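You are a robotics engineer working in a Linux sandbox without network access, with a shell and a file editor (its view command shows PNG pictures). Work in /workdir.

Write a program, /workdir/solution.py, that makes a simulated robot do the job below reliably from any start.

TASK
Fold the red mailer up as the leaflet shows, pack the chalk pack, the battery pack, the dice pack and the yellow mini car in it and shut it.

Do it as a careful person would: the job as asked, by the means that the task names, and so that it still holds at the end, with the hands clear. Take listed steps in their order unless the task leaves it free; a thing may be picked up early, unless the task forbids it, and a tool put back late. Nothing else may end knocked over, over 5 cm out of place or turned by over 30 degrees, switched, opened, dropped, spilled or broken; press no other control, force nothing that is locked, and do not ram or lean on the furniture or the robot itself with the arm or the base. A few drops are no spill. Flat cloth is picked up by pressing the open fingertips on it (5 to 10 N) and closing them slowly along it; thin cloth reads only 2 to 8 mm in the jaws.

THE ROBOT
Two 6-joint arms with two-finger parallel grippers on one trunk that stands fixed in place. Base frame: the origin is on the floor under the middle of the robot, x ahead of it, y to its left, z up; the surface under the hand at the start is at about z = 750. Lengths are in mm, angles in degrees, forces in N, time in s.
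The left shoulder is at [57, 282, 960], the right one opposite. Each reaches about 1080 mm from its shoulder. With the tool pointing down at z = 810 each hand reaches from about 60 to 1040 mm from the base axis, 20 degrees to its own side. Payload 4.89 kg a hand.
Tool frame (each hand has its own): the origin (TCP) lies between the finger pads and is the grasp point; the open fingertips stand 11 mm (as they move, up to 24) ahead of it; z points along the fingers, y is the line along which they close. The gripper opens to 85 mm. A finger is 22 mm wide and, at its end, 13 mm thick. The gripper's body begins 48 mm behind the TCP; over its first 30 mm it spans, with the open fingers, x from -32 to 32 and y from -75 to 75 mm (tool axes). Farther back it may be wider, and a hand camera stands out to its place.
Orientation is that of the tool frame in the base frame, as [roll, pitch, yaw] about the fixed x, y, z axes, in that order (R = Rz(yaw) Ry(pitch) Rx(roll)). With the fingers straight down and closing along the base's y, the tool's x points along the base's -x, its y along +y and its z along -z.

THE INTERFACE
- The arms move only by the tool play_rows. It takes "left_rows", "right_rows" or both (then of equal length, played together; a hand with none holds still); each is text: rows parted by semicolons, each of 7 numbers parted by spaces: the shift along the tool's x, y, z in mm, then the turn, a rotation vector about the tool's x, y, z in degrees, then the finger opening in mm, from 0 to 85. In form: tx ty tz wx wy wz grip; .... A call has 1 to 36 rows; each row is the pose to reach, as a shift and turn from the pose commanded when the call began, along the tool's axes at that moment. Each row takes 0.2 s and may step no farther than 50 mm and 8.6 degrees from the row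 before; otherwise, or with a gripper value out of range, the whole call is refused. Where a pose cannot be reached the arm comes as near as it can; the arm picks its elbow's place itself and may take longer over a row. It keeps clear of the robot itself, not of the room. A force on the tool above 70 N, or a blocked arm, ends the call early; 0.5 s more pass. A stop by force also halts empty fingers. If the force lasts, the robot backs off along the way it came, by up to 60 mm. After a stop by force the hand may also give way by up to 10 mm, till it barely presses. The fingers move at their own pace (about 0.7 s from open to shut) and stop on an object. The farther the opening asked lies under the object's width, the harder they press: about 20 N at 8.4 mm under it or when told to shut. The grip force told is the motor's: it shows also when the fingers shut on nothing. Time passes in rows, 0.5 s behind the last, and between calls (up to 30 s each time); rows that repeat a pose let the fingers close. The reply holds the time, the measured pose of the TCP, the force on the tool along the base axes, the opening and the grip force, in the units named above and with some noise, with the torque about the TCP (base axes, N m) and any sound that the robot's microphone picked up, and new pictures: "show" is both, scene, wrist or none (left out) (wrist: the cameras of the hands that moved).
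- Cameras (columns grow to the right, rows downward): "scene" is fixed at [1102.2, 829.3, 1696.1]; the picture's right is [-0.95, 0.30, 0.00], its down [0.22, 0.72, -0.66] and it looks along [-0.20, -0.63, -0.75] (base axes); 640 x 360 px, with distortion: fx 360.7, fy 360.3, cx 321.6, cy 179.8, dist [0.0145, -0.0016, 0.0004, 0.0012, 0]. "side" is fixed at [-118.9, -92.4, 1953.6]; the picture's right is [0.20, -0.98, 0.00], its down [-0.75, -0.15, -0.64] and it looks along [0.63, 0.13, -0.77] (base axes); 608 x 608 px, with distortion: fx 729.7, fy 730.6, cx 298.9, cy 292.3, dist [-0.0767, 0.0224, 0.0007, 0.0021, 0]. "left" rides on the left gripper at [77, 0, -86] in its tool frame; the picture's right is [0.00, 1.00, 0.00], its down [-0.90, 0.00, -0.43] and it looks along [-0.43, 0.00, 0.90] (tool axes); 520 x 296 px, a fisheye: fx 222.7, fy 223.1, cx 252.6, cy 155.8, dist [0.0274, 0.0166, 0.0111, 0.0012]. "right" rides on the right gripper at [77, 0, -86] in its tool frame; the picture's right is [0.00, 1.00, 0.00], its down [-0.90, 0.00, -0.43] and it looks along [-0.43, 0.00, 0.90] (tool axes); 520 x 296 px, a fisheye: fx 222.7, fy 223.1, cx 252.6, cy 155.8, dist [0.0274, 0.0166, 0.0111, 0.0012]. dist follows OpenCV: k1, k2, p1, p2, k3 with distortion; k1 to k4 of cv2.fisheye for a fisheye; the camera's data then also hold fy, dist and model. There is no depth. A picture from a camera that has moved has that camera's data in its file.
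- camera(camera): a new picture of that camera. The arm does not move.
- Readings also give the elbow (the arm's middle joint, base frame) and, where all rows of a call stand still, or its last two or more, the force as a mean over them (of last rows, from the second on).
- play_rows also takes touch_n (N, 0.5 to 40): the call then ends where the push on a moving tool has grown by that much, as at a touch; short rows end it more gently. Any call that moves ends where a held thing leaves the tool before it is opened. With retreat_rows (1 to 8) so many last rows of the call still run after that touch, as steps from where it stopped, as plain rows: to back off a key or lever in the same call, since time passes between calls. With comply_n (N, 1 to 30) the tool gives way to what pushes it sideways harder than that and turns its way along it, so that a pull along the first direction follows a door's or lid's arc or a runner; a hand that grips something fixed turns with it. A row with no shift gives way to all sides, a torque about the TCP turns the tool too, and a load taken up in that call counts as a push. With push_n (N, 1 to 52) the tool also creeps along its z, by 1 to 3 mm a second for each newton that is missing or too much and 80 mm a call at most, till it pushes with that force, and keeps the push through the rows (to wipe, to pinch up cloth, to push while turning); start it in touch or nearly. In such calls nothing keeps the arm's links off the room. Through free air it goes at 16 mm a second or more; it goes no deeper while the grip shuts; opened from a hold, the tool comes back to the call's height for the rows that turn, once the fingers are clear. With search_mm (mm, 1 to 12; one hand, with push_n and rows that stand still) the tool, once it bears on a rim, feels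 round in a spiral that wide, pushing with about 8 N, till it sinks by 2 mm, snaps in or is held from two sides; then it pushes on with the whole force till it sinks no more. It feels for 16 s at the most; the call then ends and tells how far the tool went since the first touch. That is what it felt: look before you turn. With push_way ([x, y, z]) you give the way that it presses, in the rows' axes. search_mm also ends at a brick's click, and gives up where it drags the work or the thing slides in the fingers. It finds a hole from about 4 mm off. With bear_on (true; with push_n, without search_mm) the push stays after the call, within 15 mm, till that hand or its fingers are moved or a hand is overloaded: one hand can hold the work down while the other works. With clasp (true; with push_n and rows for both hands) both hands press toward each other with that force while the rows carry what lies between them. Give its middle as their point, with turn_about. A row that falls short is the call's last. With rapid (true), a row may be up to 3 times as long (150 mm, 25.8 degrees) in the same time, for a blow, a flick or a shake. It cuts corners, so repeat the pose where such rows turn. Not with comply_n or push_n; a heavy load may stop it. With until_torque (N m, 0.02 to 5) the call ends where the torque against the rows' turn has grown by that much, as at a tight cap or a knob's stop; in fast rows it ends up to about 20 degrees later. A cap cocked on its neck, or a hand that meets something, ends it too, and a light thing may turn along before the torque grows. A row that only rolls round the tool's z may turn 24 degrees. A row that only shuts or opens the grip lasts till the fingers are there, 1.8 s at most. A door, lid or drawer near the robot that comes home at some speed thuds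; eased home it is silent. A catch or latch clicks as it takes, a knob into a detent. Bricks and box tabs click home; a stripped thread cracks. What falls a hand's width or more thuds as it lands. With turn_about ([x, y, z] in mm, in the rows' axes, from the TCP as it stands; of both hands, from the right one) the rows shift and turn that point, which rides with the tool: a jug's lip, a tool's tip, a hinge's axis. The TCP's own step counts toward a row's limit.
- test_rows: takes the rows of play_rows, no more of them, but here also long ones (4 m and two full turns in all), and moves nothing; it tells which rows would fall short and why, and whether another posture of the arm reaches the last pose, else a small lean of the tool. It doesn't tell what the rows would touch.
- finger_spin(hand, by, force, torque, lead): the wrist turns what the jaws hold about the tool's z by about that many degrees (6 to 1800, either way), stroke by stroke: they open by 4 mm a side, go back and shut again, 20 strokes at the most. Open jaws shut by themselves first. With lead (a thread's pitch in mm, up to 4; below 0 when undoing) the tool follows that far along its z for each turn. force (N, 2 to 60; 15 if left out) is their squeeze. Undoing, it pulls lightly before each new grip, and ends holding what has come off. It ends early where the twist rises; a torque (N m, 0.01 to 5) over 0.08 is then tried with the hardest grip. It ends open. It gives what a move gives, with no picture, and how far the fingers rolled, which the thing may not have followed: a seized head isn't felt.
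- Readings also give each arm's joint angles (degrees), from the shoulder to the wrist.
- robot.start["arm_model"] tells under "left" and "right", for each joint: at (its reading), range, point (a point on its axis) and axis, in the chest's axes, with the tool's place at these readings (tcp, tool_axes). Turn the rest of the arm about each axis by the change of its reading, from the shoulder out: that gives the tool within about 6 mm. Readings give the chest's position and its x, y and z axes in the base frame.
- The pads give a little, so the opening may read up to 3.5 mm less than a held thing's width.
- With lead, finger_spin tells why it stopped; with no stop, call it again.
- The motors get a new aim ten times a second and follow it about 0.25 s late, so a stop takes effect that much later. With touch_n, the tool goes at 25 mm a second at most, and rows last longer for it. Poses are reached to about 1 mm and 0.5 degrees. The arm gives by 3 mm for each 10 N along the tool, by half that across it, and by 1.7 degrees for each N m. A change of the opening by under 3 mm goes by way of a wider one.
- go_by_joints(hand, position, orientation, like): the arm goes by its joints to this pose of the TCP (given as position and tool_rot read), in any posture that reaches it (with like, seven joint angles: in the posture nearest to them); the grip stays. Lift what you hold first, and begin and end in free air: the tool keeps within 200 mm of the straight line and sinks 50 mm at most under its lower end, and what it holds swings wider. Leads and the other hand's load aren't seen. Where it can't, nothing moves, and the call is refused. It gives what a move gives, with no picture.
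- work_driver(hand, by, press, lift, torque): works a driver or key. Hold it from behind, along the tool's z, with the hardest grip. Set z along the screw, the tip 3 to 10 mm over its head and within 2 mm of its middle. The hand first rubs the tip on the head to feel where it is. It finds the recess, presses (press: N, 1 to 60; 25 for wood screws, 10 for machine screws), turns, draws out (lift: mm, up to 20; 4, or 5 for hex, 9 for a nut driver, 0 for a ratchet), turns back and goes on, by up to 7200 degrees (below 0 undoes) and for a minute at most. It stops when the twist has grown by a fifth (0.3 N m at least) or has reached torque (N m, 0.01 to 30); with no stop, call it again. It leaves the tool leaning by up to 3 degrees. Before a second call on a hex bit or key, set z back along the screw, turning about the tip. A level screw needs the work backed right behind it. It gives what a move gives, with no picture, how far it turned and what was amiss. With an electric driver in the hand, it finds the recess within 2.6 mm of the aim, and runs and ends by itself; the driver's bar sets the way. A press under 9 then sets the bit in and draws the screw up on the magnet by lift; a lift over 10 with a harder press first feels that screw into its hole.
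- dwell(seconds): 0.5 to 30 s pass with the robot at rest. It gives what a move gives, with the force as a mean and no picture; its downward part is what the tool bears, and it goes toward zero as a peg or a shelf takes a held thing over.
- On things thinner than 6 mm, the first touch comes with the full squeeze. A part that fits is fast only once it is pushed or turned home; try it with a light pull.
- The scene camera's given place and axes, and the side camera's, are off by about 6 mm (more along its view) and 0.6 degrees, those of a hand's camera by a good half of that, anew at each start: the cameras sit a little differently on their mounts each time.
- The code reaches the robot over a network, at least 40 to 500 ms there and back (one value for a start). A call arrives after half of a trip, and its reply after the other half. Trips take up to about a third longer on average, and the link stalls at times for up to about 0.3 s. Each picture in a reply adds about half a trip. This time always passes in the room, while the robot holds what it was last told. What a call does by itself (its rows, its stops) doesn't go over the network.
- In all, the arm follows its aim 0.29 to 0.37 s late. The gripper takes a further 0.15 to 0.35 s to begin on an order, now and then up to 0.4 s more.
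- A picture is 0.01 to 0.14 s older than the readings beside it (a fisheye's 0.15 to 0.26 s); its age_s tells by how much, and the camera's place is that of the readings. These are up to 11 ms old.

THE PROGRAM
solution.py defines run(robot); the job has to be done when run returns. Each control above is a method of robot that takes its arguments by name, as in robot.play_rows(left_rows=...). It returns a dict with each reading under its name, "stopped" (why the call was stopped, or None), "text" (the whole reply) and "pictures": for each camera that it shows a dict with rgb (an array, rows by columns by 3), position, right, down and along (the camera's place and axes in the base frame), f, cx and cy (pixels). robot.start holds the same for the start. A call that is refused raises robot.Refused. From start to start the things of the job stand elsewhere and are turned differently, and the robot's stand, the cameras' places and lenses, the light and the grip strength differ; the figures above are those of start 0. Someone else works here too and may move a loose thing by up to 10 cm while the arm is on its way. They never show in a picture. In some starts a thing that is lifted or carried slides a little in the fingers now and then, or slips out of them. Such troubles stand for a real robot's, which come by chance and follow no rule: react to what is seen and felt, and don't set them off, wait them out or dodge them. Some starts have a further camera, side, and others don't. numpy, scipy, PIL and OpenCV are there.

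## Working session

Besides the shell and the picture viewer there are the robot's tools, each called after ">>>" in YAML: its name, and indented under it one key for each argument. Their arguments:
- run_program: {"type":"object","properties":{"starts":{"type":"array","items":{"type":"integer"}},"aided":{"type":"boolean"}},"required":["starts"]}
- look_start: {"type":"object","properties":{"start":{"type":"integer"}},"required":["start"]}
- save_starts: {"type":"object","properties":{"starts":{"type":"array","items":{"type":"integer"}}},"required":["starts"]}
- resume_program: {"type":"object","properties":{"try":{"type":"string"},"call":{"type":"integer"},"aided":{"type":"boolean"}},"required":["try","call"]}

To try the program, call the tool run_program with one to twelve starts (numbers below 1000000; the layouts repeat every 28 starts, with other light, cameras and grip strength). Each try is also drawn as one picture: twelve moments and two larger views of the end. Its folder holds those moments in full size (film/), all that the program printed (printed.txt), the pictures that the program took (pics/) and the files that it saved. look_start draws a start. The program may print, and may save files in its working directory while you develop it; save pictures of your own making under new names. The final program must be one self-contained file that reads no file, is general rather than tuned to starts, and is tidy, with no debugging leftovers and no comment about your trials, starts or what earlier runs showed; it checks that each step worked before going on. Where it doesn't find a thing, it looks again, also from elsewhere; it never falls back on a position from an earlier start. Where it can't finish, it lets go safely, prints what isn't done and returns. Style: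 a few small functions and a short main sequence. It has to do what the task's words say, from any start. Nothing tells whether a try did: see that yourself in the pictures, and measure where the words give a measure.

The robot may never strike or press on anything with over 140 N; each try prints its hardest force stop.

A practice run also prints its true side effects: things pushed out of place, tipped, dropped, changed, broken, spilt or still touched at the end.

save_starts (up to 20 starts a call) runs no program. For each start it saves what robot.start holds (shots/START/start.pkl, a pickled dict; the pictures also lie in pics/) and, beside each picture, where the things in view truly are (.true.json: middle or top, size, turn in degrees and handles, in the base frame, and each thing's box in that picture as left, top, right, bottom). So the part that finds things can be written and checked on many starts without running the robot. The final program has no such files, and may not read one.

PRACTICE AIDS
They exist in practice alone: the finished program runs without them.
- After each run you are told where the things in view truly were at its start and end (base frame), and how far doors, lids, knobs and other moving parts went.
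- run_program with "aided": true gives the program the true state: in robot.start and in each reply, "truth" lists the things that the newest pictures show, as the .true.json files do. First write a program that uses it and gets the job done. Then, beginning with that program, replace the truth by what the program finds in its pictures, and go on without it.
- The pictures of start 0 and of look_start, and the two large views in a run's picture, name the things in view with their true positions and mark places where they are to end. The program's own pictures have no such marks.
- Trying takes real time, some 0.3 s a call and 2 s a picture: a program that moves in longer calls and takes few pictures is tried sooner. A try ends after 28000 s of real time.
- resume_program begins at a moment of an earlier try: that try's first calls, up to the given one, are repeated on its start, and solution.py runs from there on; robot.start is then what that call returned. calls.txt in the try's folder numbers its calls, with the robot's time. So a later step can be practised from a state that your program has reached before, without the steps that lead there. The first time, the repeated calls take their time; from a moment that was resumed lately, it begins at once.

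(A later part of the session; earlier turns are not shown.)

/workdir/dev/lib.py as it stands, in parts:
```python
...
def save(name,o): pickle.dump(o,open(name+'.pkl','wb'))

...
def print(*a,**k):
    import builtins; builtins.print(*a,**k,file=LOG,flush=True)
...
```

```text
truly, at the start (base frame, mm): red mailer middle [789.0, 228.0, 751.0], turned -135.0 degrees; chalk pack middle [490.0, -146.0, 767.0], turned -36.0 degrees; red mailer inside top [792.0, 226.0, 753.0], turned -135.0 degrees; battery pack middle [528.0, -88.0, 767.0], turned -30.0 degrees; dice pack middle [566.0, -29.0, 768.0], turned -23.0 degrees; yellow mini car middle [452.0, -205.0, 769.0], turned -39.0 degrees; red mailer front wall middle [728.0, 289.0, 751.0], turned to -0.0 degrees (shut 90.0, open 0.0); red mailer left front ear middle [817.0, 376.0, 751.0], turned to -0.0 degrees (shut 90.0, open 0.0); red mailer right front ear middle [641.0, 200.0, 751.0], turned to -0.0 degrees (shut 90.0, open 0.0); red mailer left outer wall middle [883.0, 322.0, 751.0], turned to -0.0 degrees (shut 90.0, open 0.0); red mailer left wall top middle [906.0, 346.0, 751.0], turned to 0.0 degrees (shut 90.0, open 0.0); red mailer left inner wall middle [929.0, 368.0, 751.0], turned to 0.0 degrees (shut 90.0, open 0.0); goods board middle [509.0, -117.0, 754.0], turned -33.0 degrees; red mailer right outer wall middle [695.0, 134.0, 751.0], turned to -0.0 degrees (shut 90.0, open 0.0); red mailer back wall middle [850.0, 167.0, 751.0], turned to -0.0 degrees (shut 90.0, open 0.0); red mailer right wall top middle [671.0, 111.0, 751.0], turned to 0.0 degrees (shut 90.0, open 0.0)
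truly, at the end (base frame, mm): red mailer middle [749.0, -259.0, 751.0], turned 135.0 degrees; chalk pack middle [791.0, -302.0, 761.0], turned -135.0 degrees; red mailer inside top [746.0, -262.0, 753.0], turned 135.0 degrees; battery pack middle [766.0, -281.0, 761.0], turned -135.0 degrees; dice pack middle [750.0, -262.0, 762.0], turned -135.0 degrees; yellow mini car middle [716.0, -239.0, 763.0], turned 45.0 degrees; red mailer right wall top middle [678.0, -189.0, 810.0], turned to 93.7 degrees (shut 90.0, open 0.0); red mailer right lid wing middle [685.0, -197.0, 787.0], turned to 96.2 degrees (shut 90.0, open 0.0); red mailer right outer wall middle [676.0, -187.0, 781.0], turned to 89.5 degrees (shut 90.0, open 0.0); red mailer right inner wall middle [681.0, -192.0, 781.0], turned to 85.6 degrees (shut 90.0, open 0.0); red mailer right back ear middle [656.0, -211.0, 779.0], turned to 89.5 degrees (shut 90.0, open 0.0); red mailer lid middle [749.0, -260.0, 808.0], turned to 91.1 degrees (shut 90.0, open 0.0); red mailer back wall middle [710.0, -299.0, 781.0], turned to 91.3 degrees (shut 90.0, open 0.0); goods board middle [509.0, -117.0, 754.0], turned -33.0 degrees; red mailer front wall middle [789.0, -219.0, 781.0], turned to 89.0 degrees (shut 90.0, open 0.0); red mailer tuck flap middle [787.0, -221.0, 780.0], turned to 88.5 degrees (shut 90.0, open 0.0)
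truly, parts that move: red mailer front wall turns from 90 (shut) to 0 (open) degrees: -0 at the start, -0 to 156.3 on the way, 89 at the end; red mailer left front ear turns from 90 (shut) to 0 (open) degrees: -0 at the start, -63.6 to 153.2 on the way, 89.5 at the end; red mailer right front ear turns from 90 (shut) to 0 (open) degrees: -0 at the start, -63.6 to 150.5 on the way, 89.5 at the end; red mailer left outer wall turns from 90 (shut) to 0 (open) degrees: -0 at the start, -0 to 90.4 on the way, 89.5 at the end; red mailer left wall top turns from 90 (shut) to 0 (open) degrees: 0 at the start, 0 to 98.5 on the way, 89.4 at the end; red mailer left inner wall turns from 90 (shut) to 0 (open) degrees: 0 at the start, 0 to 109 on the way, 89.9 at the end; red mailer right outer wall turns from 90 (shut) to 0 (open) degrees: -0 at the start, -0.1 to 90.5 on the way, 89.5 at the end; red mailer back wall turns from 90 (shut) to 0 (open) degrees: -0 at the start, -0 to 158.1 on the way, 91.3 at the end
The mailer is folded, packed and shut.

start 309: the program ran to its end; ended at 1343 s after 748 calls; force stops 0; side effects: none; picture: runs/064_start309/film.png
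truly, at the start (base frame, mm): red mailer middle [664.0, 185.0, 751.0], turned -135.0 degrees; chalk pack middle [592.0, -312.0, 767.0], turned -14.0 degrees; red mailer inside top [667.0, 182.0, 753.0], turned -135.0 degrees; battery pack middle [605.0, -243.0, 767.0], turned -7.0 degrees; dice pack middle [618.0, -174.0, 768.0], turned -1.0 degrees; yellow mini car middle [579.0, -380.0, 769.0], turned -17.0 degrees; red mailer front wall middle [604.0, 245.0, 751.0], turned to -0.0 degrees (shut 90.0, open 0.0); red mailer right outer wall middle [570.0, 91.0, 751.0], turned to -0.0 degrees (shut 90.0, open 0.0); red mailer back wall middle [725.0, 124.0, 751.0], turned to -0.0 degrees (shut 90.0, open 0.0); red mailer right front ear middle [516.0, 156.0, 751.0], turned to -0.0 degrees (shut 90.0, open 0.0); red mailer right wall top middle [547.0, 67.0, 751.0], turned to 0.0 degrees (shut 90.0, open 0.0); red mailer right back ear middle [636.0, 37.0, 751.0], turned to 0.0 degrees (shut 90.0, open 0.0); goods board middle [599.0, -277.0, 754.0], turned -11.0 degrees; red mailer right inner wall middle [524.0, 45.0, 751.0], turned to 0.0 degrees (shut 90.0, open 0.0); red mailer left outer wall middle [758.0, 279.0, 751.0], turned to -0.0 degrees (shut 90.0, open 0.0); red mailer left front ear middle [693.0, 333.0, 751.0], turned to -0.0 degrees (shut 90.0, open 0.0)
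truly, at the end (base frame, mm): red mailer middle [592.0, 65.0, 751.0], turned -87.0 degrees; chalk pack middle [592.0, 123.0, 761.0], turned 3.0 degrees; red mailer inside top [596.0, 65.0, 753.0], turned -87.0 degrees; battery pack middle [595.0, 91.0, 761.0], turned 3.0 degrees; dice pack middle [595.0, 66.0, 762.0], turned 3.0 degrees; yellow mini car middle [600.0, 24.0, 763.0], turned 3.0 degrees; red mailer right wall top middle [598.0, -35.0, 811.0], turned to 89.4 degrees (shut 90.0, open 0.0); red mailer left wall top middle [587.0, 165.0, 810.0], turned to 90.7 degrees (shut 90.0, open 0.0); red mailer right front ear middle [566.0, -37.0, 780.0], turned to 89.5 degrees (shut 90.0, open 0.0); red mailer left front ear middle [555.0, 163.0, 780.0], turned to 89.5 degrees (shut 90.0, open 0.0); red mailer right lid wing middle [598.0, -25.0, 787.0], turned to 95.3 degrees (shut 90.0, open 0.0); red mailer left lid wing middle [588.0, 154.0, 787.0], turned to 96.6 degrees (shut 90.0, open 0.0); red mailer right outer wall middle [598.0, -39.0, 781.0], turned to 89.5 degrees (shut 90.0, open 0.0); red mailer right inner wall middle [597.0, -31.0, 782.0], turned to 89.9 degrees (shut 90.0, open 0.0); red mailer left outer wall middle [587.0, 168.0, 781.0], turned to 89.5 degrees (shut 90.0, open 0.0); red mailer left inner wall middle [587.0, 161.0, 781.0], turned to 88.6 degrees (shut 90.0, open 0.0)
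truly, parts that move: red mailer front wall turns from 90 (shut) to 0 (open) degrees: -0 at the start, -0 to 158.1 on the way, 89 at the end; red mailer right outer wall turns from 90 (shut) to 0 (open) degrees: -0 at the start, -0.1 to 90.5 on the way, 89.5 at the end; red mailer back wall turns from 90 (shut) to 0 (open) degrees: -0 at the start, -0 to 158.2 on the way, 91.3 at the end; red mailer right front ear turns from 90 (shut) to 0 (open) degrees: -0 at the start, -69.3 to 154.4 on the way, 89.5 at the end; red mailer right wall top turns from 90 (shut) to 0 (open) degrees: 0 at the start, 0 to 98.1 on the way, 89.4 at the end; red mailer right back ear turns from 90 (shut) to 0 (open) degrees: 0 at the start, -69.4 to 147.3 on the way, 89.4 at the end; red mailer right inner wall turns from 90 (shut) to 0 (open) degrees: 0 at the start, 0 to 108.9 on the way, 89.9 at the end; red mailer left outer wall turns from 90 (shut) to 0 (open) degrees: -0 at the start, -0 to 90.4 on the way, 89.5 at the end
The mailer is folded, packed and shut.

start 310: the program ran to its end; ended at 2238 s after 1146 calls; force stops 0; side effects: none; picture: runs/064_start310/film.png
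truly, at the start (base frame, mm): red mailer middle [325.0, 569.0, 751.0], turned -87.0 degrees; chalk pack middle [409.0, 147.0, 767.0], turned -56.0 degrees; red mailer inside top [329.0, 569.0, 753.0], turned -87.0 degrees; battery pack middle [465.0, 189.0, 767.0], turned -50.0 degrees; dice pack middle [521.0, 232.0, 768.0], turned -43.0 degrees; yellow mini car middle [354.0, 105.0, 769.0], turned -59.0 degrees; red mailer right lid wing middle [503.0, 466.0, 751.0], turned to 0.0 degrees (shut 90.0, open 0.0); red mailer right back ear middle [417.0, 449.0, 751.0], turned to 0.0 degrees (shut 90.0, open 0.0); red mailer lid middle [495.0, 579.0, 751.0], turned to -0.0 degrees (shut 90.0, open 0.0); red mailer back wall middle [411.0, 574.0, 751.0], turned to -0.0 degrees (shut 90.0, open 0.0); red mailer tuck flap middle [576.0, 584.0, 751.0], turned to -0.0 degrees (shut 90.0, open 0.0); red mailer right outer wall middle [333.0, 436.0, 751.0], turned to -0.0 degrees (shut 90.0, open 0.0); red mailer right wall top middle [335.0, 403.0, 751.0], turned to 0.0 degrees (shut 90.0, open 0.0); red mailer right inner wall middle [337.0, 371.0, 751.0], turned to 0.0 degrees (shut 90.0, open 0.0); red mailer left lid wing middle [489.0, 693.0, 751.0], turned to 0.0 degrees (shut 90.0, open 0.0); red mailer left back ear middle [402.0, 699.0, 751.0], turned to 0.0 degrees (shut 90.0, open 0.0)
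truly, at the end (base frame, mm): red mailer middle [525.0, 493.0, 751.0], turned -62.0 degrees; chalk pack middle [499.0, 546.0, 761.0], turned 29.0 degrees; red mailer inside top [528.0, 495.0, 753.0], turned -62.0 degrees; battery pack middle [513.0, 517.0, 761.0], turned 29.0 degrees; dice pack middle [527.0, 495.0, 762.0], turned 29.0 degrees; yellow mini car middle [551.0, 461.0, 763.0], turned 29.0 degrees; red mailer right wall top middle [573.0, 405.0, 810.0], turned to 92.3 degrees (shut 90.0, open 0.0); red mailer right front ear middle [544.0, 390.0, 780.0], turned to 89.5 degrees (shut 90.0, open 0.0); red mailer right lid wing middle [568.0, 414.0, 787.0], turned to 96.4 degrees (shut 90.0, open 0.0); red mailer lid middle [525.0, 493.0, 808.0], turned to 91.2 degrees (shut 90.0, open 0.0); red mailer left wall top middle [477.0, 581.0, 810.0], turned to 92.1 degrees (shut 90.0, open 0.0); red mailer right outer wall middle [574.0, 402.0, 781.0], turned to 89.5 degrees (shut 90.0, open 0.0); red mailer right inner wall middle [571.0, 408.0, 781.0], turned to 87.0 degrees (shut 90.0, open 0.0); red mailer front wall middle [475.0, 466.0, 781.0], turned to 89.0 degrees (shut 90.0, open 0.0); red mailer tuck flap middle [477.0, 467.0, 780.0], turned to 88.4 degrees (shut 90.0, open 0.0); red mailer right back ear middle [600.0, 420.0, 779.0], turned to 89.5 degrees (shut 90.0, open 0.0)
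truly, parts that move: red mailer right lid wing turns from 90 (shut) to 0 (open) degrees: 0 at the start, 0 to 163.6 on the way, 96.4 at the end; red mailer right back ear turns from 90 (shut) to 0 (open) degrees: 0 at the start, -43.1 to 142.8 on the way, 89.5 at the end; red mailer lid turns from 90 (shut) to 0 (open) degrees: -0 at the start, -37.1 to 91.2 on the way, 91.2 at the end; red mailer back wall turns from 90 (shut) to 0 (open) degrees: -0 at the start, -0 to 160 on the way, 91.2 at the end; red mailer tuck flap turns from 90 (shut) to 0 (open) degrees: -0 at the start, -0.7 to 112.2 on the way, 88.4 at the end; red mailer right outer wall turns from 90 (shut) to 0 (open) degrees: -0 at the start, -2 to 90.5 on the way, 89.5 at the end; red mailer right wall top turns from 90 (shut) to 0 (open) degrees: 0 at the start, 0 to 98.1 on the way, 92.3 at the end; red mailer right inner wall turns from 90 (shut) to 0 (open) degrees: 0 at the start, 0 to 109.3 on the way, 87 at the end
fold the right ears: an ear has caught
fold the left ears: an ear has caught
fold the left lid wing: the right hand fell short
The mailer is folded, packed and shut.

start 311: the program ran to its end; ended at 1535 s after 764 calls; force stops 0; side effects: none; picture: runs/064_start311/film.png
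truly, at the start (base frame, mm): red mailer middle [756.0, 66.0, 751.0], turned -38.0 degrees; chalk pack middle [625.0, -232.0, 767.0], turned 17.0 degrees; red mailer inside top [758.0, 69.0, 753.0], turned -38.0 degrees; battery pack middle [601.0, -166.0, 767.0], turned 23.0 degrees; dice pack middle [578.0, -101.0, 768.0], turned 29.0 degrees; yellow mini car middle [649.0, -298.0, 769.0], turned 14.0 degrees; red mailer left inner wall middle [600.0, 189.0, 751.0], turned to 0.0 degrees (shut 90.0, open 0.0); red mailer left wall top middle [625.0, 169.0, 751.0], turned to 0.0 degrees (shut 90.0, open 0.0); red mailer left back ear middle [710.0, 210.0, 751.0], turned to 0.0 degrees (shut 90.0, open 0.0); red mailer left outer wall middle [651.0, 148.0, 751.0], turned to -0.0 degrees (shut 90.0, open 0.0); red mailer left lid wing middle [773.0, 271.0, 751.0], turned to 0.0 degrees (shut 90.0, open 0.0); red mailer left front ear middle [605.0, 77.0, 751.0], turned to -0.0 degrees (shut 90.0, open 0.0); red mailer back wall middle [809.0, 133.0, 751.0], turned to -0.0 degrees (shut 90.0, open 0.0); red mailer lid middle [861.0, 199.0, 751.0], turned to -0.0 degrees (shut 90.0, open 0.0); red mailer front wall middle [702.0, -1.0, 751.0], turned to 0.0 degrees (shut 90.0, open 0.0); red mailer tuck flap middle [911.0, 263.0, 751.0], turned to -0.0 degrees (shut 90.0, open 0.0)
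truly, at the end (base frame, mm): red mailer middle [647.0, 88.0, 751.0], turned -77.0 degrees; chalk pack middle [637.0, 148.0, 761.0], turned 14.0 degrees; red mailer inside top [651.0, 89.0, 753.0], turned -77.0 degrees; battery pack middle [645.0, 116.0, 761.0], turned 14.0 degrees; dice pack middle [650.0, 91.0, 762.0], turned 14.0 degrees; yellow mini car middle [661.0, 50.0, 763.0], turned 13.0 degrees; red mailer left wall top middle [624.0, 186.0, 811.0], turned to 88.3 degrees (shut 90.0, open 0.0); red mailer right wall top middle [671.0, -9.0, 811.0], turned to 90.2 degrees (shut 90.0, open 0.0); red mailer left front ear middle [593.0, 178.0, 780.0], turned to 89.5 degrees (shut 90.0, open 0.0); red mailer left lid wing middle [627.0, 175.0, 787.0], turned to 97.1 degrees (shut 90.0, open 0.0); red mailer right front ear middle [640.0, -17.0, 780.0], turned to 89.5 degrees (shut 90.0, open 0.0); red mailer left outer wall middle [624.0, 189.0, 781.0], turned to 89.5 degrees (shut 90.0, open 0.0); red mailer left inner wall middle [625.0, 182.0, 782.0], turned to 91.0 degrees (shut 90.0, open 0.0); red mailer lid middle [648.0, 88.0, 808.0], turned to 91.2 degrees (shut 90.0, open 0.0); red mailer right lid wing middle [669.0, 1.0, 787.0], turned to 96.4 degrees (shut 90.0, open 0.0); red mailer right inner wall middle [670.0, -6.0, 781.0], turned to 89.1 degrees (shut 90.0, open 0.0)
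truly, parts that move: red mailer left inner wall turns from 90 (shut) to 0 (open) degrees: 0 at the start, 0 to 109.3 on the way, 91 at the end; red mailer left wall top turns from 90 (shut) to 0 (open) degrees: 0 at the start, -0.1 to 98.5 on the way, 88.3 at the end; red mailer left back ear turns from 90 (shut) to 0 (open) degrees: 0 at the start, -69 to 148.9 on the way, 89.5 at the end; red mailer left outer wall turns from 90 (shut) to 0 (open) degrees: -0 at the start, -0.1 to 90.4 on the way, 89.5 at the end; red mailer left lid wing turns from 90 (shut) to 0 (open) degrees: 0 at the start, 0 to 162.2 on the way, 97.1 at the end; red mailer left front ear turns from 90 (shut) to 0 (open) degrees: -0 at the start, -68 to 150.8 on the way, 89.5 at the end; red mailer back wall turns from 90 (shut) to 0 (open) degrees: -0 at the start, -0 to 158 on the way, 91.2 at the end; red mailer lid turns from 90 (shut) to 0 (open) degrees: -0 at the start, -35.4 to 91.2 on the way, 91.2 at the end
The mailer is folded, packed and shut.
```

```bash
cd /workdir; cp solution.py solution_064.py; cp -r src src_064; ls runs/064_start300 runs/064_start300/film; python -c "
from PIL import Image
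print(Image.open('runs/064_start300/film.png').size)
import glob
for f in sorted(glob.glob('runs/064_start300/film/*')): print(f, Image.open(f).size)
"; ls runs/064_start300/pics | tail -8; ls runs/064_start300/pics | wc -l
```

```text
runs/064_start300:
calls.txt
film
film.png
pics
printed.txt
solution.py

runs/064_start300/film:
00_0s.png
01_104s.png
02_210s.png
03_477s.png
04_592s.png
05_723s.png
06_845s.png
07_940s.png
08_1047s.png
09_1230s.png
10_1311s.png
11_1406s.png
(1280, 1000)
runs/064_start300/film/00_0s.png (640, 400)
runs/064_start300/film/01_104s.png (640, 400)
runs/064_start300/film/02_210s.png (640, 400)
runs/064_start300/film/03_477s.png (640, 400)
runs/064_start300/film/04_592s.png (640, 400)
runs/064_start300/film/05_723s.png (640, 400)
runs/064_start300/film/06_845s.png (640, 400)
runs/064_start300/film/07_940s.png (640, 400)
runs/064_start300/film/08_1047s.png (640, 400)
runs/064_start300/film/09_1230s.png (640, 400)
runs/064_start300/film/10_1311s.png (640, 400)
runs/064_start300/film/11_1406s.png (640, 400)
764_right.json
764_right.png
776_scene.json
776_scene.png
777_left.json
777_left.png
778_right.json
778_right.png
422
```

View /workdir/runs/064_start308/film.png

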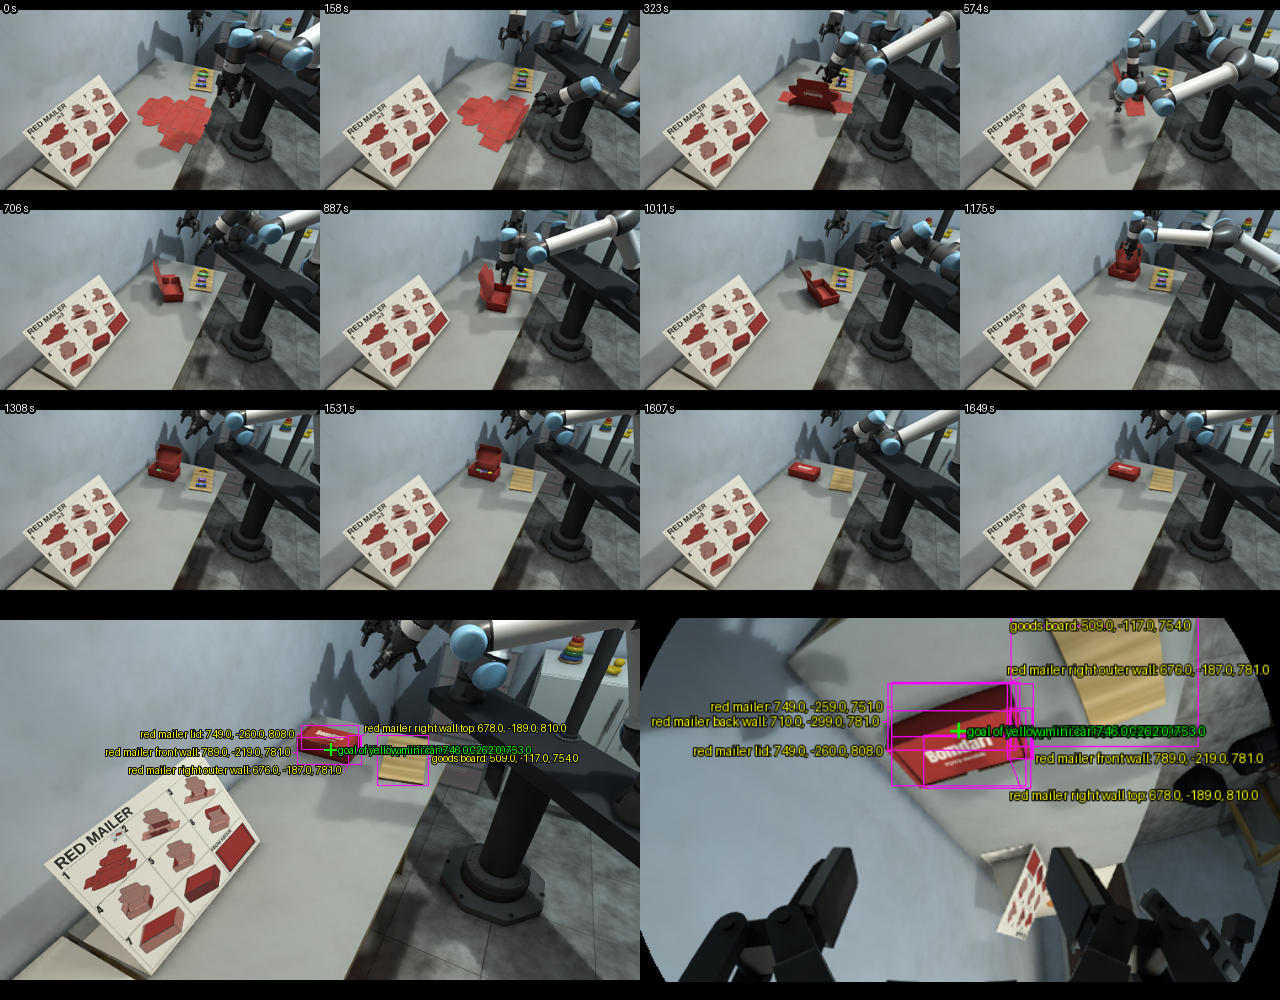

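```bash
cd /workdir; cat > /tmp/sheet.py <<'E'
import sys, glob, json, numpy as np
from PIL import Image, ImageDraw
run=sys.argv[1]
dirs=sorted(glob.glob(f'/workdir/runs/{run}_start*'))
W,H=400,250
sheet=Image.new('RGB',(W*4,H*((len(dirs)+3)//4)))
for i,d in enumerate(dirs):
    im=Image.open(sorted(glob.glob(d+'/film/*'))[-1]).convert('RGB')
    a=np.asarray(im).astype(int)
    import cv2
    red=((a[...,0]>1.7*a[...,1])&(a[...,0]>1.7*a[...,2])&(a[...,0]>50)).astype(np.uint8)
    f=np.asarray(Image.open(sorted(glob.glob(d+'/film/*'))[0]).convert('RGB')).astype(int)
    red&=(np.abs(a-f).sum(2)>40).astype(np.uint8)
    n,l,s,c=cv2.connectedComponentsWithStats(cv2.dilate(red,np.ones((5,5),np.uint8)))
    k=1+np.argmax(s[1:,4]); x,y=c[k]
    t=im.crop((int(x-80),int(y-50),int(x+80),int(y+50))).resize((W,H),Image.LANCZOS)
    ImageDraw.Draw(t).text((4,4),d.split('start')[-1],fill=(255,255,0))
    sheet.paste(t,(W*(i%4),H*(i//4)))
sheet.save(f'/workdir/dev/end_{run}.png')
E
python /tmp/sheet.py 064
```

```text
(no output)
```

View /workdir/dev/end_064.png

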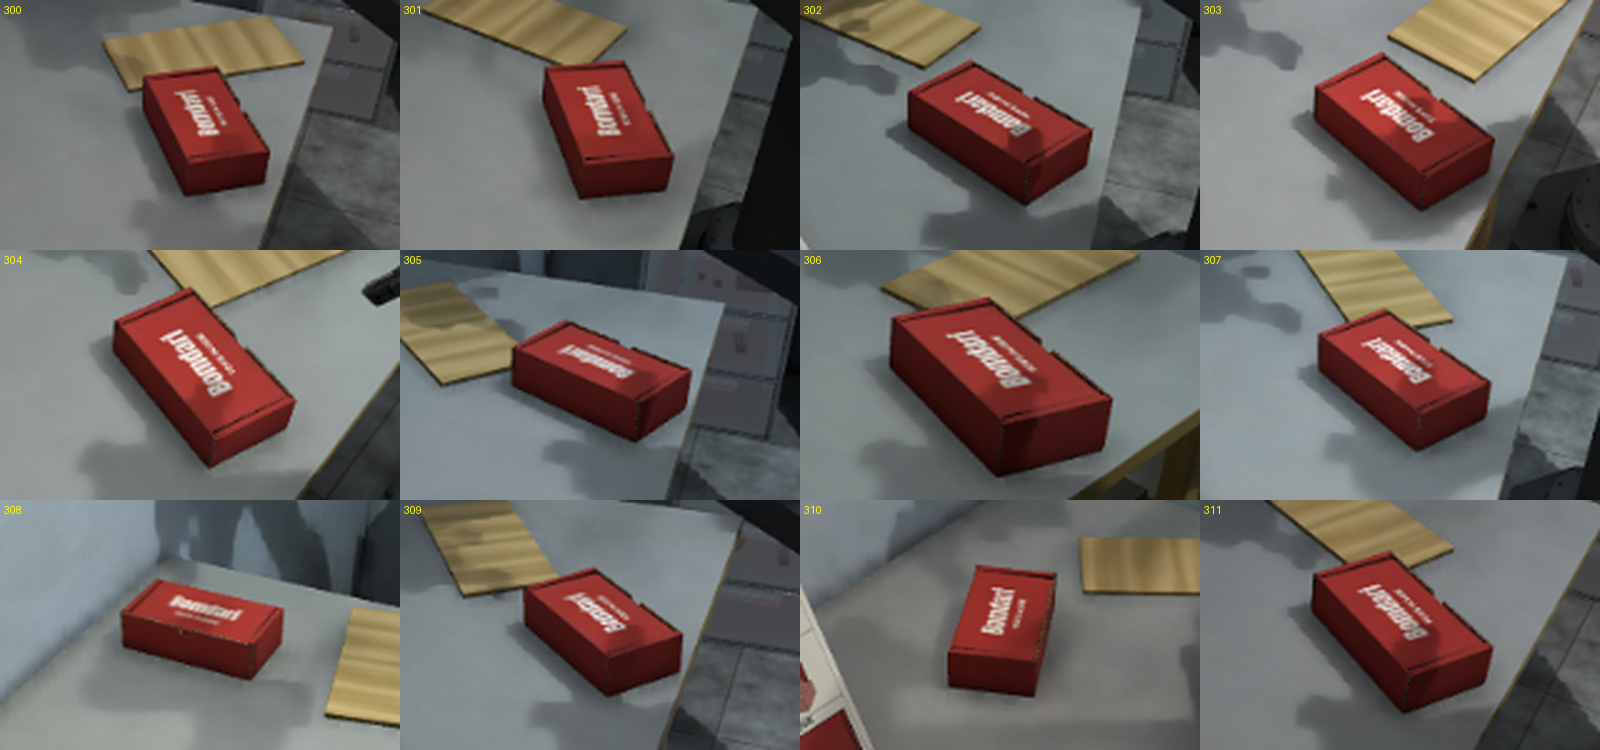

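```bash
cd /workdir
cmp solution.py solution_064.py && echo same
```

```text
same
```

>>> run_program:
  starts: [312,313,314,315,316,317,318,319,320,321,322,323]
  aided: false

```text
start 312: the program ran to its end; ended at 1470 s after 769 calls; force stops 0; side effects: none; picture: runs/065_start312/film.png
truly, at the start (base frame, mm): red mailer middle [695.0, 305.0, 751.0], turned -160.0 degrees; chalk pack middle [410.0, -36.0, 767.0], turned -50.0 degrees; red mailer inside top [696.0, 302.0, 753.0], turned -160.0 degrees; battery pack middle [460.0, 12.0, 767.0], turned -43.0 degrees; dice pack middle [511.0, 61.0, 768.0], turned -37.0 degrees; yellow mini car middle [359.0, -84.0, 769.0], turned -52.0 degrees; red mailer front wall middle [666.0, 386.0, 751.0], turned to 0.0 degrees (shut 90.0, open 0.0); red mailer left front ear middle [784.0, 427.0, 751.0], turned to -0.0 degrees (shut 90.0, open 0.0); red mailer right front ear middle [549.0, 343.0, 751.0], turned to -0.0 degrees (shut 90.0, open 0.0); goods board middle [435.0, -12.0, 754.0], turned -46.0 degrees; red mailer left outer wall middle [820.0, 350.0, 751.0], turned to -0.0 degrees (shut 90.0, open 0.0); red mailer right outer wall middle [570.0, 260.0, 751.0], turned to -0.0 degrees (shut 90.0, open 0.0); red mailer back wall middle [724.0, 224.0, 751.0], turned to -0.0 degrees (shut 90.0, open 0.0); red mailer left wall top middle [851.0, 362.0, 751.0], turned to 0.0 degrees (shut 90.0, open 0.0); red mailer right wall top middle [539.0, 249.0, 751.0], turned to 0.0 degrees (shut 90.0, open 0.0); red mailer left back ear middle [841.0, 268.0, 751.0], turned to 0.0 degrees (shut 90.0, open 0.0)
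truly, at the end (base frame, mm): red mailer middle [650.0, 181.0, 751.0], turned -83.0 degrees; chalk pack middle [644.0, 239.0, 761.0], turned 7.0 degrees; red mailer inside top [654.0, 181.0, 753.0], turned -83.0 degrees; battery pack middle [651.0, 207.0, 761.0], turned 7.0 degrees; dice pack middle [655.0, 182.0, 762.0], turned 7.0 degrees; yellow mini car middle [664.0, 142.0, 763.0], turned 7.0 degrees; red mailer right wall top middle [663.0, 81.0, 810.0], turned to 93.4 degrees (shut 90.0, open 0.0); red mailer left wall top middle [638.0, 280.0, 811.0], turned to 87.2 degrees (shut 90.0, open 0.0); red mailer right front ear middle [631.0, 77.0, 780.0], turned to 89.5 degrees (shut 90.0, open 0.0); red mailer left front ear middle [606.0, 276.0, 780.0], turned to 89.5 degrees (shut 90.0, open 0.0); red mailer right lid wing middle [662.0, 93.0, 787.0], turned to 98.2 degrees (shut 90.0, open 0.0); red mailer lid middle [651.0, 181.0, 808.0], turned to 91.2 degrees (shut 90.0, open 0.0); red mailer left lid wing middle [640.0, 269.0, 787.0], turned to 98.0 degrees (shut 90.0, open 0.0); red mailer right outer wall middle [663.0, 78.0, 781.0], turned to 89.5 degrees (shut 90.0, open 0.0); red mailer right inner wall middle [662.0, 85.0, 781.0], turned to 85.9 degrees (shut 90.0, open 0.0); red mailer left inner wall middle [638.0, 276.0, 782.0], turned to 92.0 degrees (shut 90.0, open 0.0)
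truly, parts that move: red mailer front wall turns from 90 (shut) to 0 (open) degrees: 0 at the start, 0 to 157.8 on the way, 89 at the end; red mailer left front ear turns from 90 (shut) to 0 (open) degrees: -0 at the start, -68.2 to 153.1 on the way, 89.5 at the end; red mailer right front ear turns from 90 (shut) to 0 (open) degrees: -0 at the start, -68.2 to 151.7 on the way, 89.5 at the end; red mailer left outer wall turns from 90 (shut) to 0 (open) degrees: -0 at the start, -0.1 to 90.4 on the way, 89.5 at the end; red mailer right outer wall turns from 90 (shut) to 0 (open) degrees: -0 at the start, -0.1 to 90.4 on the way, 89.5 at the end; red mailer back wall turns from 90 (shut) to 0 (open) degrees: -0 at the start, -0 to 157.9 on the way, 91.2 at the end; red mailer left wall top turns from 90 (shut) to 0 (open) degrees: 0 at the start, -0.1 to 98.3 on the way, 87.2 at the end; red mailer right wall top turns from 90 (shut) to 0 (open) degrees: 0 at the start, 0 to 98.6 on the way, 93.4 at the end
The mailer is folded, packed and shut.

start 313: the program ran to its end; ended at 1289 s after 765 calls; force stops 0; side effects: none; picture: runs/065_start313/film.png
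truly, at the start (base frame, mm): red mailer middle [695.0, 158.0, 751.0], turned -129.0 degrees; chalk pack middle [639.0, -231.0, 767.0], turned 43.0 degrees; red mailer inside top [698.0, 156.0, 753.0], turned -129.0 degrees; battery pack middle [589.0, -183.0, 767.0], turned 49.0 degrees; dice pack middle [538.0, -135.0, 768.0], turned 56.0 degrees; yellow mini car middle [690.0, -280.0, 769.0], turned 40.0 degrees; red mailer right front ear middle [550.0, 115.0, 751.0], turned to -0.0 degrees (shut 90.0, open 0.0); goods board middle [614.0, -207.0, 754.0], turned 46.0 degrees; red mailer front wall middle [629.0, 213.0, 751.0], turned to 0.0 degrees (shut 90.0, open 0.0); red mailer right outer wall middle [611.0, 56.0, 751.0], turned to -0.0 degrees (shut 90.0, open 0.0); red mailer right wall top middle [590.0, 30.0, 751.0], turned to 0.0 degrees (shut 90.0, open 0.0); red mailer right inner wall middle [569.0, 5.0, 751.0], turned to 0.0 degrees (shut 90.0, open 0.0); red mailer right back ear middle [681.0, 8.0, 751.0], turned to 0.0 degrees (shut 90.0, open 0.0); red mailer left front ear middle [709.0, 309.0, 751.0], turned to -0.0 degrees (shut 90.0, open 0.0); red mailer back wall middle [762.0, 104.0, 751.0], turned to -0.0 degrees (shut 90.0, open 0.0); red mailer right lid wing middle [755.0, -38.0, 751.0], turned to 0.0 degrees (shut 90.0, open 0.0)
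truly, at the end (base frame, mm): red mailer middle [665.0, 93.0, 751.0], turned -69.0 degrees; chalk pack middle [647.0, 149.0, 761.0], turned 20.0 degrees; red mailer inside top [669.0, 94.0, 753.0], turned -69.0 degrees; battery pack middle [659.0, 119.0, 761.0], turned 20.0 degrees; dice pack middle [667.0, 95.0, 762.0], turned 20.0 degrees; yellow mini car middle [683.0, 56.0, 763.0], turned 20.0 degrees; red mailer left wall top middle [630.0, 187.0, 810.0], turned to 92.5 degrees (shut 90.0, open 0.0); red mailer right wall top middle [700.0, -1.0, 810.0], turned to 92.2 degrees (shut 90.0, open 0.0); red mailer left front ear middle [600.0, 175.0, 780.0], turned to 89.5 degrees (shut 90.0, open 0.0); red mailer left lid wing middle [634.0, 177.0, 787.0], turned to 97.3 degrees (shut 90.0, open 0.0); red mailer left outer wall middle [629.0, 190.0, 781.0], turned to 89.5 degrees (shut 90.0, open 0.0); red mailer lid middle [665.0, 93.0, 808.0], turned to 91.1 degrees (shut 90.0, open 0.0); red mailer left inner wall middle [631.0, 183.0, 781.0], turned to 86.8 degrees (shut 90.0, open 0.0); red mailer right front ear middle [670.0, -12.0, 780.0], turned to 89.5 degrees (shut 90.0, open 0.0); red mailer front wall middle [612.0, 73.0, 781.0], turned to 89.0 degrees (shut 90.0, open 0.0); red mailer right lid wing middle [697.0, 10.0, 787.0], turned to 97.3 degrees (shut 90.0, open 0.0)
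truly, parts that move: red mailer right front ear turns from 90 (shut) to 0 (open) degrees: -0 at the start, -70.1 to 152.4 on the way, 89.5 at the end; red mailer front wall turns from 90 (shut) to 0 (open) degrees: 0 at the start, 0 to 158.4 on the way, 89 at the end; red mailer right outer wall turns from 90 (shut) to 0 (open) degrees: -0 at the start, -0.1 to 90.4 on the way, 89.5 at the end; red mailer right wall top turns from 90 (shut) to 0 (open) degrees: 0 at the start, 0 to 98.5 on the way, 92.2 at the end; red mailer right inner wall turns from 90 (shut) to 0 (open) degrees: 0 at the start, 0 to 108.8 on the way, 87.1 at the end; red mailer right back ear turns from 90 (shut) to 0 (open) degrees: 0 at the start, -68.3 to 150.9 on the way, 89.5 at the end; red mailer left front ear turns from 90 (shut) to 0 (open) degrees: -0 at the start, -70.1 to 153.1 on the way, 89.5 at the end; red mailer back wall turns from 90 (shut) to 0 (open) degrees: -0 at the start, -0 to 157.8 on the way, 91.3 at the end
The mailer is folded, packed and shut.

start 314: the program ran to its end; ended at 1687 s after 767 calls; force stops 0; side effects: none; picture: runs/065_start314/film.png
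truly, at the start (base frame, mm): red mailer middle [764.0, 57.0, 751.0], turned -167.0 degrees; chalk pack middle [639.0, -378.0, 767.0], turned -6.0 degrees; red mailer inside top [764.0, 53.0, 753.0], turned -167.0 degrees; battery pack middle [642.0, -308.0, 767.0], turned 1.0 degrees; dice pack middle [645.0, -238.0, 768.0], turned 7.0 degrees; yellow mini car middle [636.0, -448.0, 769.0], turned -9.0 degrees; red mailer right front ear middle [622.0, 110.0, 751.0], turned to -0.0 degrees (shut 90.0, open 0.0); red mailer right inner wall middle [571.0, 11.0, 751.0], turned to 0.0 degrees (shut 90.0, open 0.0); red mailer right wall top middle [602.0, 18.0, 751.0], turned to 0.0 degrees (shut 90.0, open 0.0); red mailer right outer wall middle [634.0, 26.0, 751.0], turned to -0.0 degrees (shut 90.0, open 0.0); red mailer right back ear middle [662.0, -55.0, 751.0], turned to 0.0 degrees (shut 90.0, open 0.0); red mailer front wall middle [744.0, 140.0, 751.0], turned to 0.0 degrees (shut 90.0, open 0.0); red mailer back wall middle [784.0, -27.0, 751.0], turned to -0.0 degrees (shut 90.0, open 0.0); red mailer right lid wing middle [693.0, -136.0, 751.0], turned to 0.0 degrees (shut 90.0, open 0.0); goods board middle [641.0, -343.0, 754.0], turned -3.0 degrees; red mailer lid middle [803.0, -109.0, 751.0], turned to -0.0 degrees (shut 90.0, open 0.0)
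truly, at the end (base frame, mm): red mailer middle [618.0, -43.0, 751.0], turned -99.0 degrees; chalk pack middle [632.0, 14.0, 761.0], turned -9.0 degrees; red mailer inside top [621.0, -43.0, 753.0], turned -99.0 degrees; battery pack middle [627.0, -17.0, 761.0], turned -9.0 degrees; dice pack middle [623.0, -43.0, 762.0], turned -9.0 degrees; yellow mini car middle [621.0, -83.0, 763.0], turned -9.0 degrees; red mailer right wall top middle [602.0, -142.0, 810.0], turned to 91.3 degrees (shut 90.0, open 0.0); red mailer left wall top middle [633.0, 56.0, 810.0], turned to 92.0 degrees (shut 90.0, open 0.0); red mailer right front ear middle [570.0, -136.0, 780.0], turned to 89.5 degrees (shut 90.0, open 0.0); red mailer right lid wing middle [604.0, -131.0, 787.0], turned to 95.8 degrees (shut 90.0, open 0.0); red mailer left front ear middle [602.0, 61.0, 780.0], turned to 89.5 degrees (shut 90.0, open 0.0); red mailer right outer wall middle [601.0, -145.0, 781.0], turned to 89.5 degrees (shut 90.0, open 0.0); red mailer right inner wall middle [602.0, -138.0, 781.0], turned to 88.0 degrees (shut 90.0, open 0.0); red mailer left lid wing middle [632.0, 45.0, 787.0], turned to 97.5 degrees (shut 90.0, open 0.0); red mailer lid middle [618.0, -43.0, 808.0], turned to 91.2 degrees (shut 90.0, open 0.0); red mailer left outer wall middle [634.0, 60.0, 781.0], turned to 89.5 degrees (shut 90.0, open 0.0)
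truly, parts that move: red mailer right front ear turns from 90 (shut) to 0 (open) degrees: -0 at the start, -68.2 to 152.6 on the way, 89.5 at the end; red mailer right inner wall turns from 90 (shut) to 0 (open) degrees: 0 at the start, -0.2 to 109.4 on the way, 88 at the end; red mailer right wall top turns from 90 (shut) to 0 (open) degrees: 0 at the start, -0.2 to 98.5 on the way, 91.3 at the end; red mailer right outer wall turns from 90 (shut) to 0 (open) degrees: -0 at the start, -0 to 90.4 on the way, 89.5 at the end; red mailer right back ear turns from 90 (shut) to 0 (open) degrees: 0 at the start, -69.8 to 149.4 on the way, 89.4 at the end; red mailer front wall turns from 90 (shut) to 0 (open) degrees: 0 at the start, 0 to 157.8 on the way, 89.1 at the end; red mailer back wall turns from 90 (shut) to 0 (open) degrees: -0 at the start, -0 to 158.3 on the way, 91.2 at the end; red mailer right lid wing turns from 90 (shut) to 0 (open) degrees: 0 at the start, -0.2 to 159.9 on the way, 95.8 at the end
The mailer is folded, packed and shut.

start 315: the program ran to its end; ended at 1352 s after 800 calls; force stops 1, the hardest at 70 N; side effects: none; picture: runs/065_start315/film.png
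truly, at the start (base frame, mm): red mailer middle [758.0, 291.0, 751.0], turned -118.0 degrees; chalk pack middle [596.0, -158.0, 767.0], turned -9.0 degrees; red mailer inside top [762.0, 289.0, 753.0], turned -118.0 degrees; battery pack middle [603.0, -88.0, 767.0], turned -3.0 degrees; dice pack middle [611.0, -19.0, 768.0], turned 3.0 degrees; yellow mini car middle [588.0, -228.0, 769.0], turned -12.0 degrees; red mailer front wall middle [682.0, 330.0, 751.0], turned to 0.0 degrees (shut 90.0, open 0.0); goods board middle [600.0, -123.0, 754.0], turned -6.0 degrees; red mailer right front ear middle [625.0, 219.0, 751.0], turned to -0.0 degrees (shut 90.0, open 0.0); red mailer right outer wall middle [696.0, 173.0, 751.0], turned to -0.0 degrees (shut 90.0, open 0.0); red mailer right wall top middle [681.0, 144.0, 751.0], turned to 0.0 degrees (shut 90.0, open 0.0); red mailer left front ear middle [741.0, 441.0, 751.0], turned to -0.0 degrees (shut 90.0, open 0.0); red mailer back wall middle [834.0, 251.0, 751.0], turned to -0.0 degrees (shut 90.0, open 0.0); red mailer right inner wall middle [666.0, 115.0, 751.0], turned to 0.0 degrees (shut 90.0, open 0.0); red mailer right back ear middle [775.0, 141.0, 751.0], turned to 0.0 degrees (shut 90.0, open 0.0); red mailer left outer wall middle [820.0, 408.0, 751.0], turned to -0.0 degrees (shut 90.0, open 0.0)
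truly, at the end (base frame, mm): red mailer middle [630.0, 150.0, 751.0], turned -81.0 degrees; chalk pack middle [624.0, 210.0, 761.0], turned 9.0 degrees; red mailer inside top [634.0, 151.0, 753.0], turned -81.0 degrees; battery pack middle [629.0, 177.0, 761.0], turned 9.0 degrees; dice pack middle [631.0, 151.0, 762.0], turned 9.0 degrees; yellow mini car middle [641.0, 112.0, 763.0], turned 9.0 degrees; red mailer right wall top middle [646.0, 51.0, 810.0], turned to 90.8 degrees (shut 90.0, open 0.0); red mailer left wall top middle [614.0, 249.0, 811.0], turned to 88.6 degrees (shut 90.0, open 0.0); red mailer right front ear middle [614.0, 46.0, 780.0], turned to 89.5 degrees (shut 90.0, open 0.0); red mailer left front ear middle [583.0, 244.0, 780.0], turned to 89.5 degrees (shut 90.0, open 0.0); red mailer right lid wing middle [645.0, 61.0, 787.0], turned to 95.3 degrees (shut 90.0, open 0.0); red mailer left lid wing middle [616.0, 238.0, 787.0], turned to 97.4 degrees (shut 90.0, open 0.0); red mailer lid middle [630.0, 150.0, 808.0], turned to 91.2 degrees (shut 90.0, open 0.0); red mailer right outer wall middle [646.0, 48.0, 781.0], turned to 89.5 degrees (shut 90.0, open 0.0); red mailer right inner wall middle [645.0, 55.0, 781.0], turned to 88.5 degrees (shut 90.0, open 0.0); red mailer left outer wall middle [614.0, 253.0, 781.0], turned to 89.5 degrees (shut 90.0, open 0.0)
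truly, parts that move: red mailer front wall turns from 90 (shut) to 0 (open) degrees: 0 at the start, 0 to 157.6 on the way, 89.1 at the end; red mailer right front ear turns from 90 (shut) to 0 (open) degrees: -0 at the start, -68 to 157 on the way, 89.5 at the end; red mailer right outer wall turns from 90 (shut) to 0 (open) degrees: -0 at the start, -0.1 to 90.5 on the way, 89.5 at the end; red mailer right wall top turns from 90 (shut) to 0 (open) degrees: 0 at the start, -0.1 to 98.4 on the way, 90.8 at the end; red mailer left front ear turns from 90 (shut) to 0 (open) degrees: -0 at the start, -68 to 154.2 on the way, 89.5 at the end; red mailer back wall turns from 90 (shut) to 0 (open) degrees: -0 at the start, -0 to 159.3 on the way, 91.2 at the end; red mailer right inner wall turns from 90 (shut) to 0 (open) degrees: 0 at the start, 0 to 109.9 on the way, 88.5 at the end; red mailer right back ear turns from 90 (shut) to 0 (open) degrees: 0 at the start, -72.9 to 149 on the way, 89.4 at the end
raise the front wall: the left arm was stopped: stopped in row 3 (right hand): the force on the tool passed its limit at 70 N (the readings are from after the stop); the commanded pose is now the measured one
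The mailer is folded, packed and shut.

start 316: the program ran to its end; ended at 1392 s after 770 calls; force stops 0; side effects: none; picture: runs/065_start316/film.png
truly, at the start (base frame, mm): red mailer middle [667.0, 158.0, 751.0], turned -141.0 degrees; chalk pack middle [483.0, -198.0, 767.0], turned 48.0 degrees; red mailer inside top [669.0, 155.0, 753.0], turned -141.0 degrees; battery pack middle [429.0, -154.0, 767.0], turned 55.0 degrees; dice pack middle [374.0, -111.0, 768.0], turned 61.0 degrees; yellow mini car middle [538.0, -241.0, 769.0], turned 46.0 degrees; red mailer front wall middle [613.0, 225.0, 751.0], turned to 0.0 degrees (shut 90.0, open 0.0); red mailer left front ear middle [710.0, 303.0, 751.0], turned to -0.0 degrees (shut 90.0, open 0.0); red mailer left outer wall middle [770.0, 242.0, 751.0], turned to -0.0 degrees (shut 90.0, open 0.0); red mailer back wall middle [721.0, 91.0, 751.0], turned to -0.0 degrees (shut 90.0, open 0.0); red mailer left wall top middle [795.0, 263.0, 751.0], turned to 0.0 degrees (shut 90.0, open 0.0); red mailer right front ear middle [517.0, 145.0, 751.0], turned to -0.0 degrees (shut 90.0, open 0.0); red mailer left back ear middle [817.0, 172.0, 751.0], turned to 0.0 degrees (shut 90.0, open 0.0); red mailer right outer wall middle [564.0, 74.0, 751.0], turned to -0.0 degrees (shut 90.0, open 0.0); red mailer left inner wall middle [820.0, 284.0, 751.0], turned to 0.0 degrees (shut 90.0, open 0.0); red mailer right wall top middle [538.0, 53.0, 751.0], turned to 0.0 degrees (shut 90.0, open 0.0)
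truly, at the end (base frame, mm): red mailer middle [640.0, 66.0, 751.0], turned -74.0 degrees; chalk pack middle [628.0, 124.0, 761.0], turned 16.0 degrees; red mailer inside top [644.0, 68.0, 753.0], turned -74.0 degrees; battery pack middle [637.0, 93.0, 761.0], turned 16.0 degrees; dice pack middle [642.0, 68.0, 762.0], turned 16.0 degrees; yellow mini car middle [658.0, 30.0, 763.0], turned 16.0 degrees; red mailer left wall top middle [612.0, 163.0, 810.0], turned to 92.6 degrees (shut 90.0, open 0.0); red mailer right wall top middle [668.0, -30.0, 810.0], turned to 92.4 degrees (shut 90.0, open 0.0); red mailer left front ear middle [581.0, 154.0, 780.0], turned to 89.5 degrees (shut 90.0, open 0.0); red mailer left lid wing middle [615.0, 152.0, 787.0], turned to 97.3 degrees (shut 90.0, open 0.0); red mailer left outer wall middle [611.0, 166.0, 781.0], turned to 89.5 degrees (shut 90.0, open 0.0); red mailer right front ear middle [637.0, -39.0, 780.0], turned to 89.5 degrees (shut 90.0, open 0.0); red mailer left inner wall middle [613.0, 159.0, 781.0], turned to 86.7 degrees (shut 90.0, open 0.0); red mailer lid middle [640.0, 67.0, 808.0], turned to 91.2 degrees (shut 90.0, open 0.0); red mailer right lid wing middle [665.0, -19.0, 787.0], turned to 96.2 degrees (shut 90.0, open 0.0); red mailer front wall middle [585.0, 51.0, 781.0], turned to 89.0 degrees (shut 90.0, open 0.0)
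truly, parts that move: red mailer front wall turns from 90 (shut) to 0 (open) degrees: 0 at the start, 0 to 158.5 on the way, 89 at the end; red mailer left front ear turns from 90 (shut) to 0 (open) degrees: -0 at the start, -70.5 to 155 on the way, 89.5 at the end; red mailer left outer wall turns from 90 (shut) to 0 (open) degrees: -0 at the start, -0 to 90.4 on the way, 89.5 at the end; red mailer back wall turns from 90 (shut) to 0 (open) degrees: -0 at the start, -0 to 157.5 on the way, 91.2 at the end; red mailer left wall top turns from 90 (shut) to 0 (open) degrees: 0 at the start, -0.1 to 98 on the way, 92.6 at the end; red mailer right front ear turns from 90 (shut) to 0 (open) degrees: -0 at the start, -70.5 to 157 on the way, 89.5 at the end; red mailer left back ear turns from 90 (shut) to 0 (open) degrees: 0 at the start, -67.2 to 147.5 on the way, 89.5 at the end; red mailer right outer wall turns from 90 (shut) to 0 (open) degrees: -0 at the start, -0 to 90.5 on the way, 89.5 at the end
The mailer is folded, packed and shut.

start 317: the program ran to its end; ended at 1308 s after 766 calls; force stops 0; side effects: none; picture: runs/065_start317/film.png
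truly, at the start (base frame, mm): red mailer middle [736.0, 168.0, 751.0], turned -152.0 degrees; chalk pack middle [512.0, -197.0, 767.0], turned 113.0 degrees; red mailer inside top [738.0, 165.0, 753.0], turned -152.0 degrees; battery pack middle [449.0, -228.0, 767.0], turned 119.0 degrees; dice pack middle [386.0, -258.0, 768.0], turned 126.0 degrees; yellow mini car middle [575.0, -166.0, 769.0], turned 110.0 degrees; red mailer right outer wall middle [619.0, 105.0, 751.0], turned to -0.0 degrees (shut 90.0, open 0.0); red mailer right front ear middle [586.0, 183.0, 751.0], turned to -0.0 degrees (shut 90.0, open 0.0); red mailer right wall top middle [590.0, 89.0, 751.0], turned to 0.0 degrees (shut 90.0, open 0.0); red mailer right inner wall middle [562.0, 74.0, 751.0], turned to 0.0 degrees (shut 90.0, open 0.0); red mailer right back ear middle [666.0, 34.0, 751.0], turned to 0.0 degrees (shut 90.0, open 0.0); red mailer front wall middle [695.0, 243.0, 751.0], turned to 0.0 degrees (shut 90.0, open 0.0); red mailer back wall middle [777.0, 92.0, 751.0], turned to -0.0 degrees (shut 90.0, open 0.0); red mailer right lid wing middle [717.0, -37.0, 751.0], turned to 0.0 degrees (shut 90.0, open 0.0); red mailer lid middle [817.0, 18.0, 751.0], turned to -0.0 degrees (shut 90.0, open 0.0); red mailer left front ear middle [805.0, 302.0, 751.0], turned to -0.0 degrees (shut 90.0, open 0.0)
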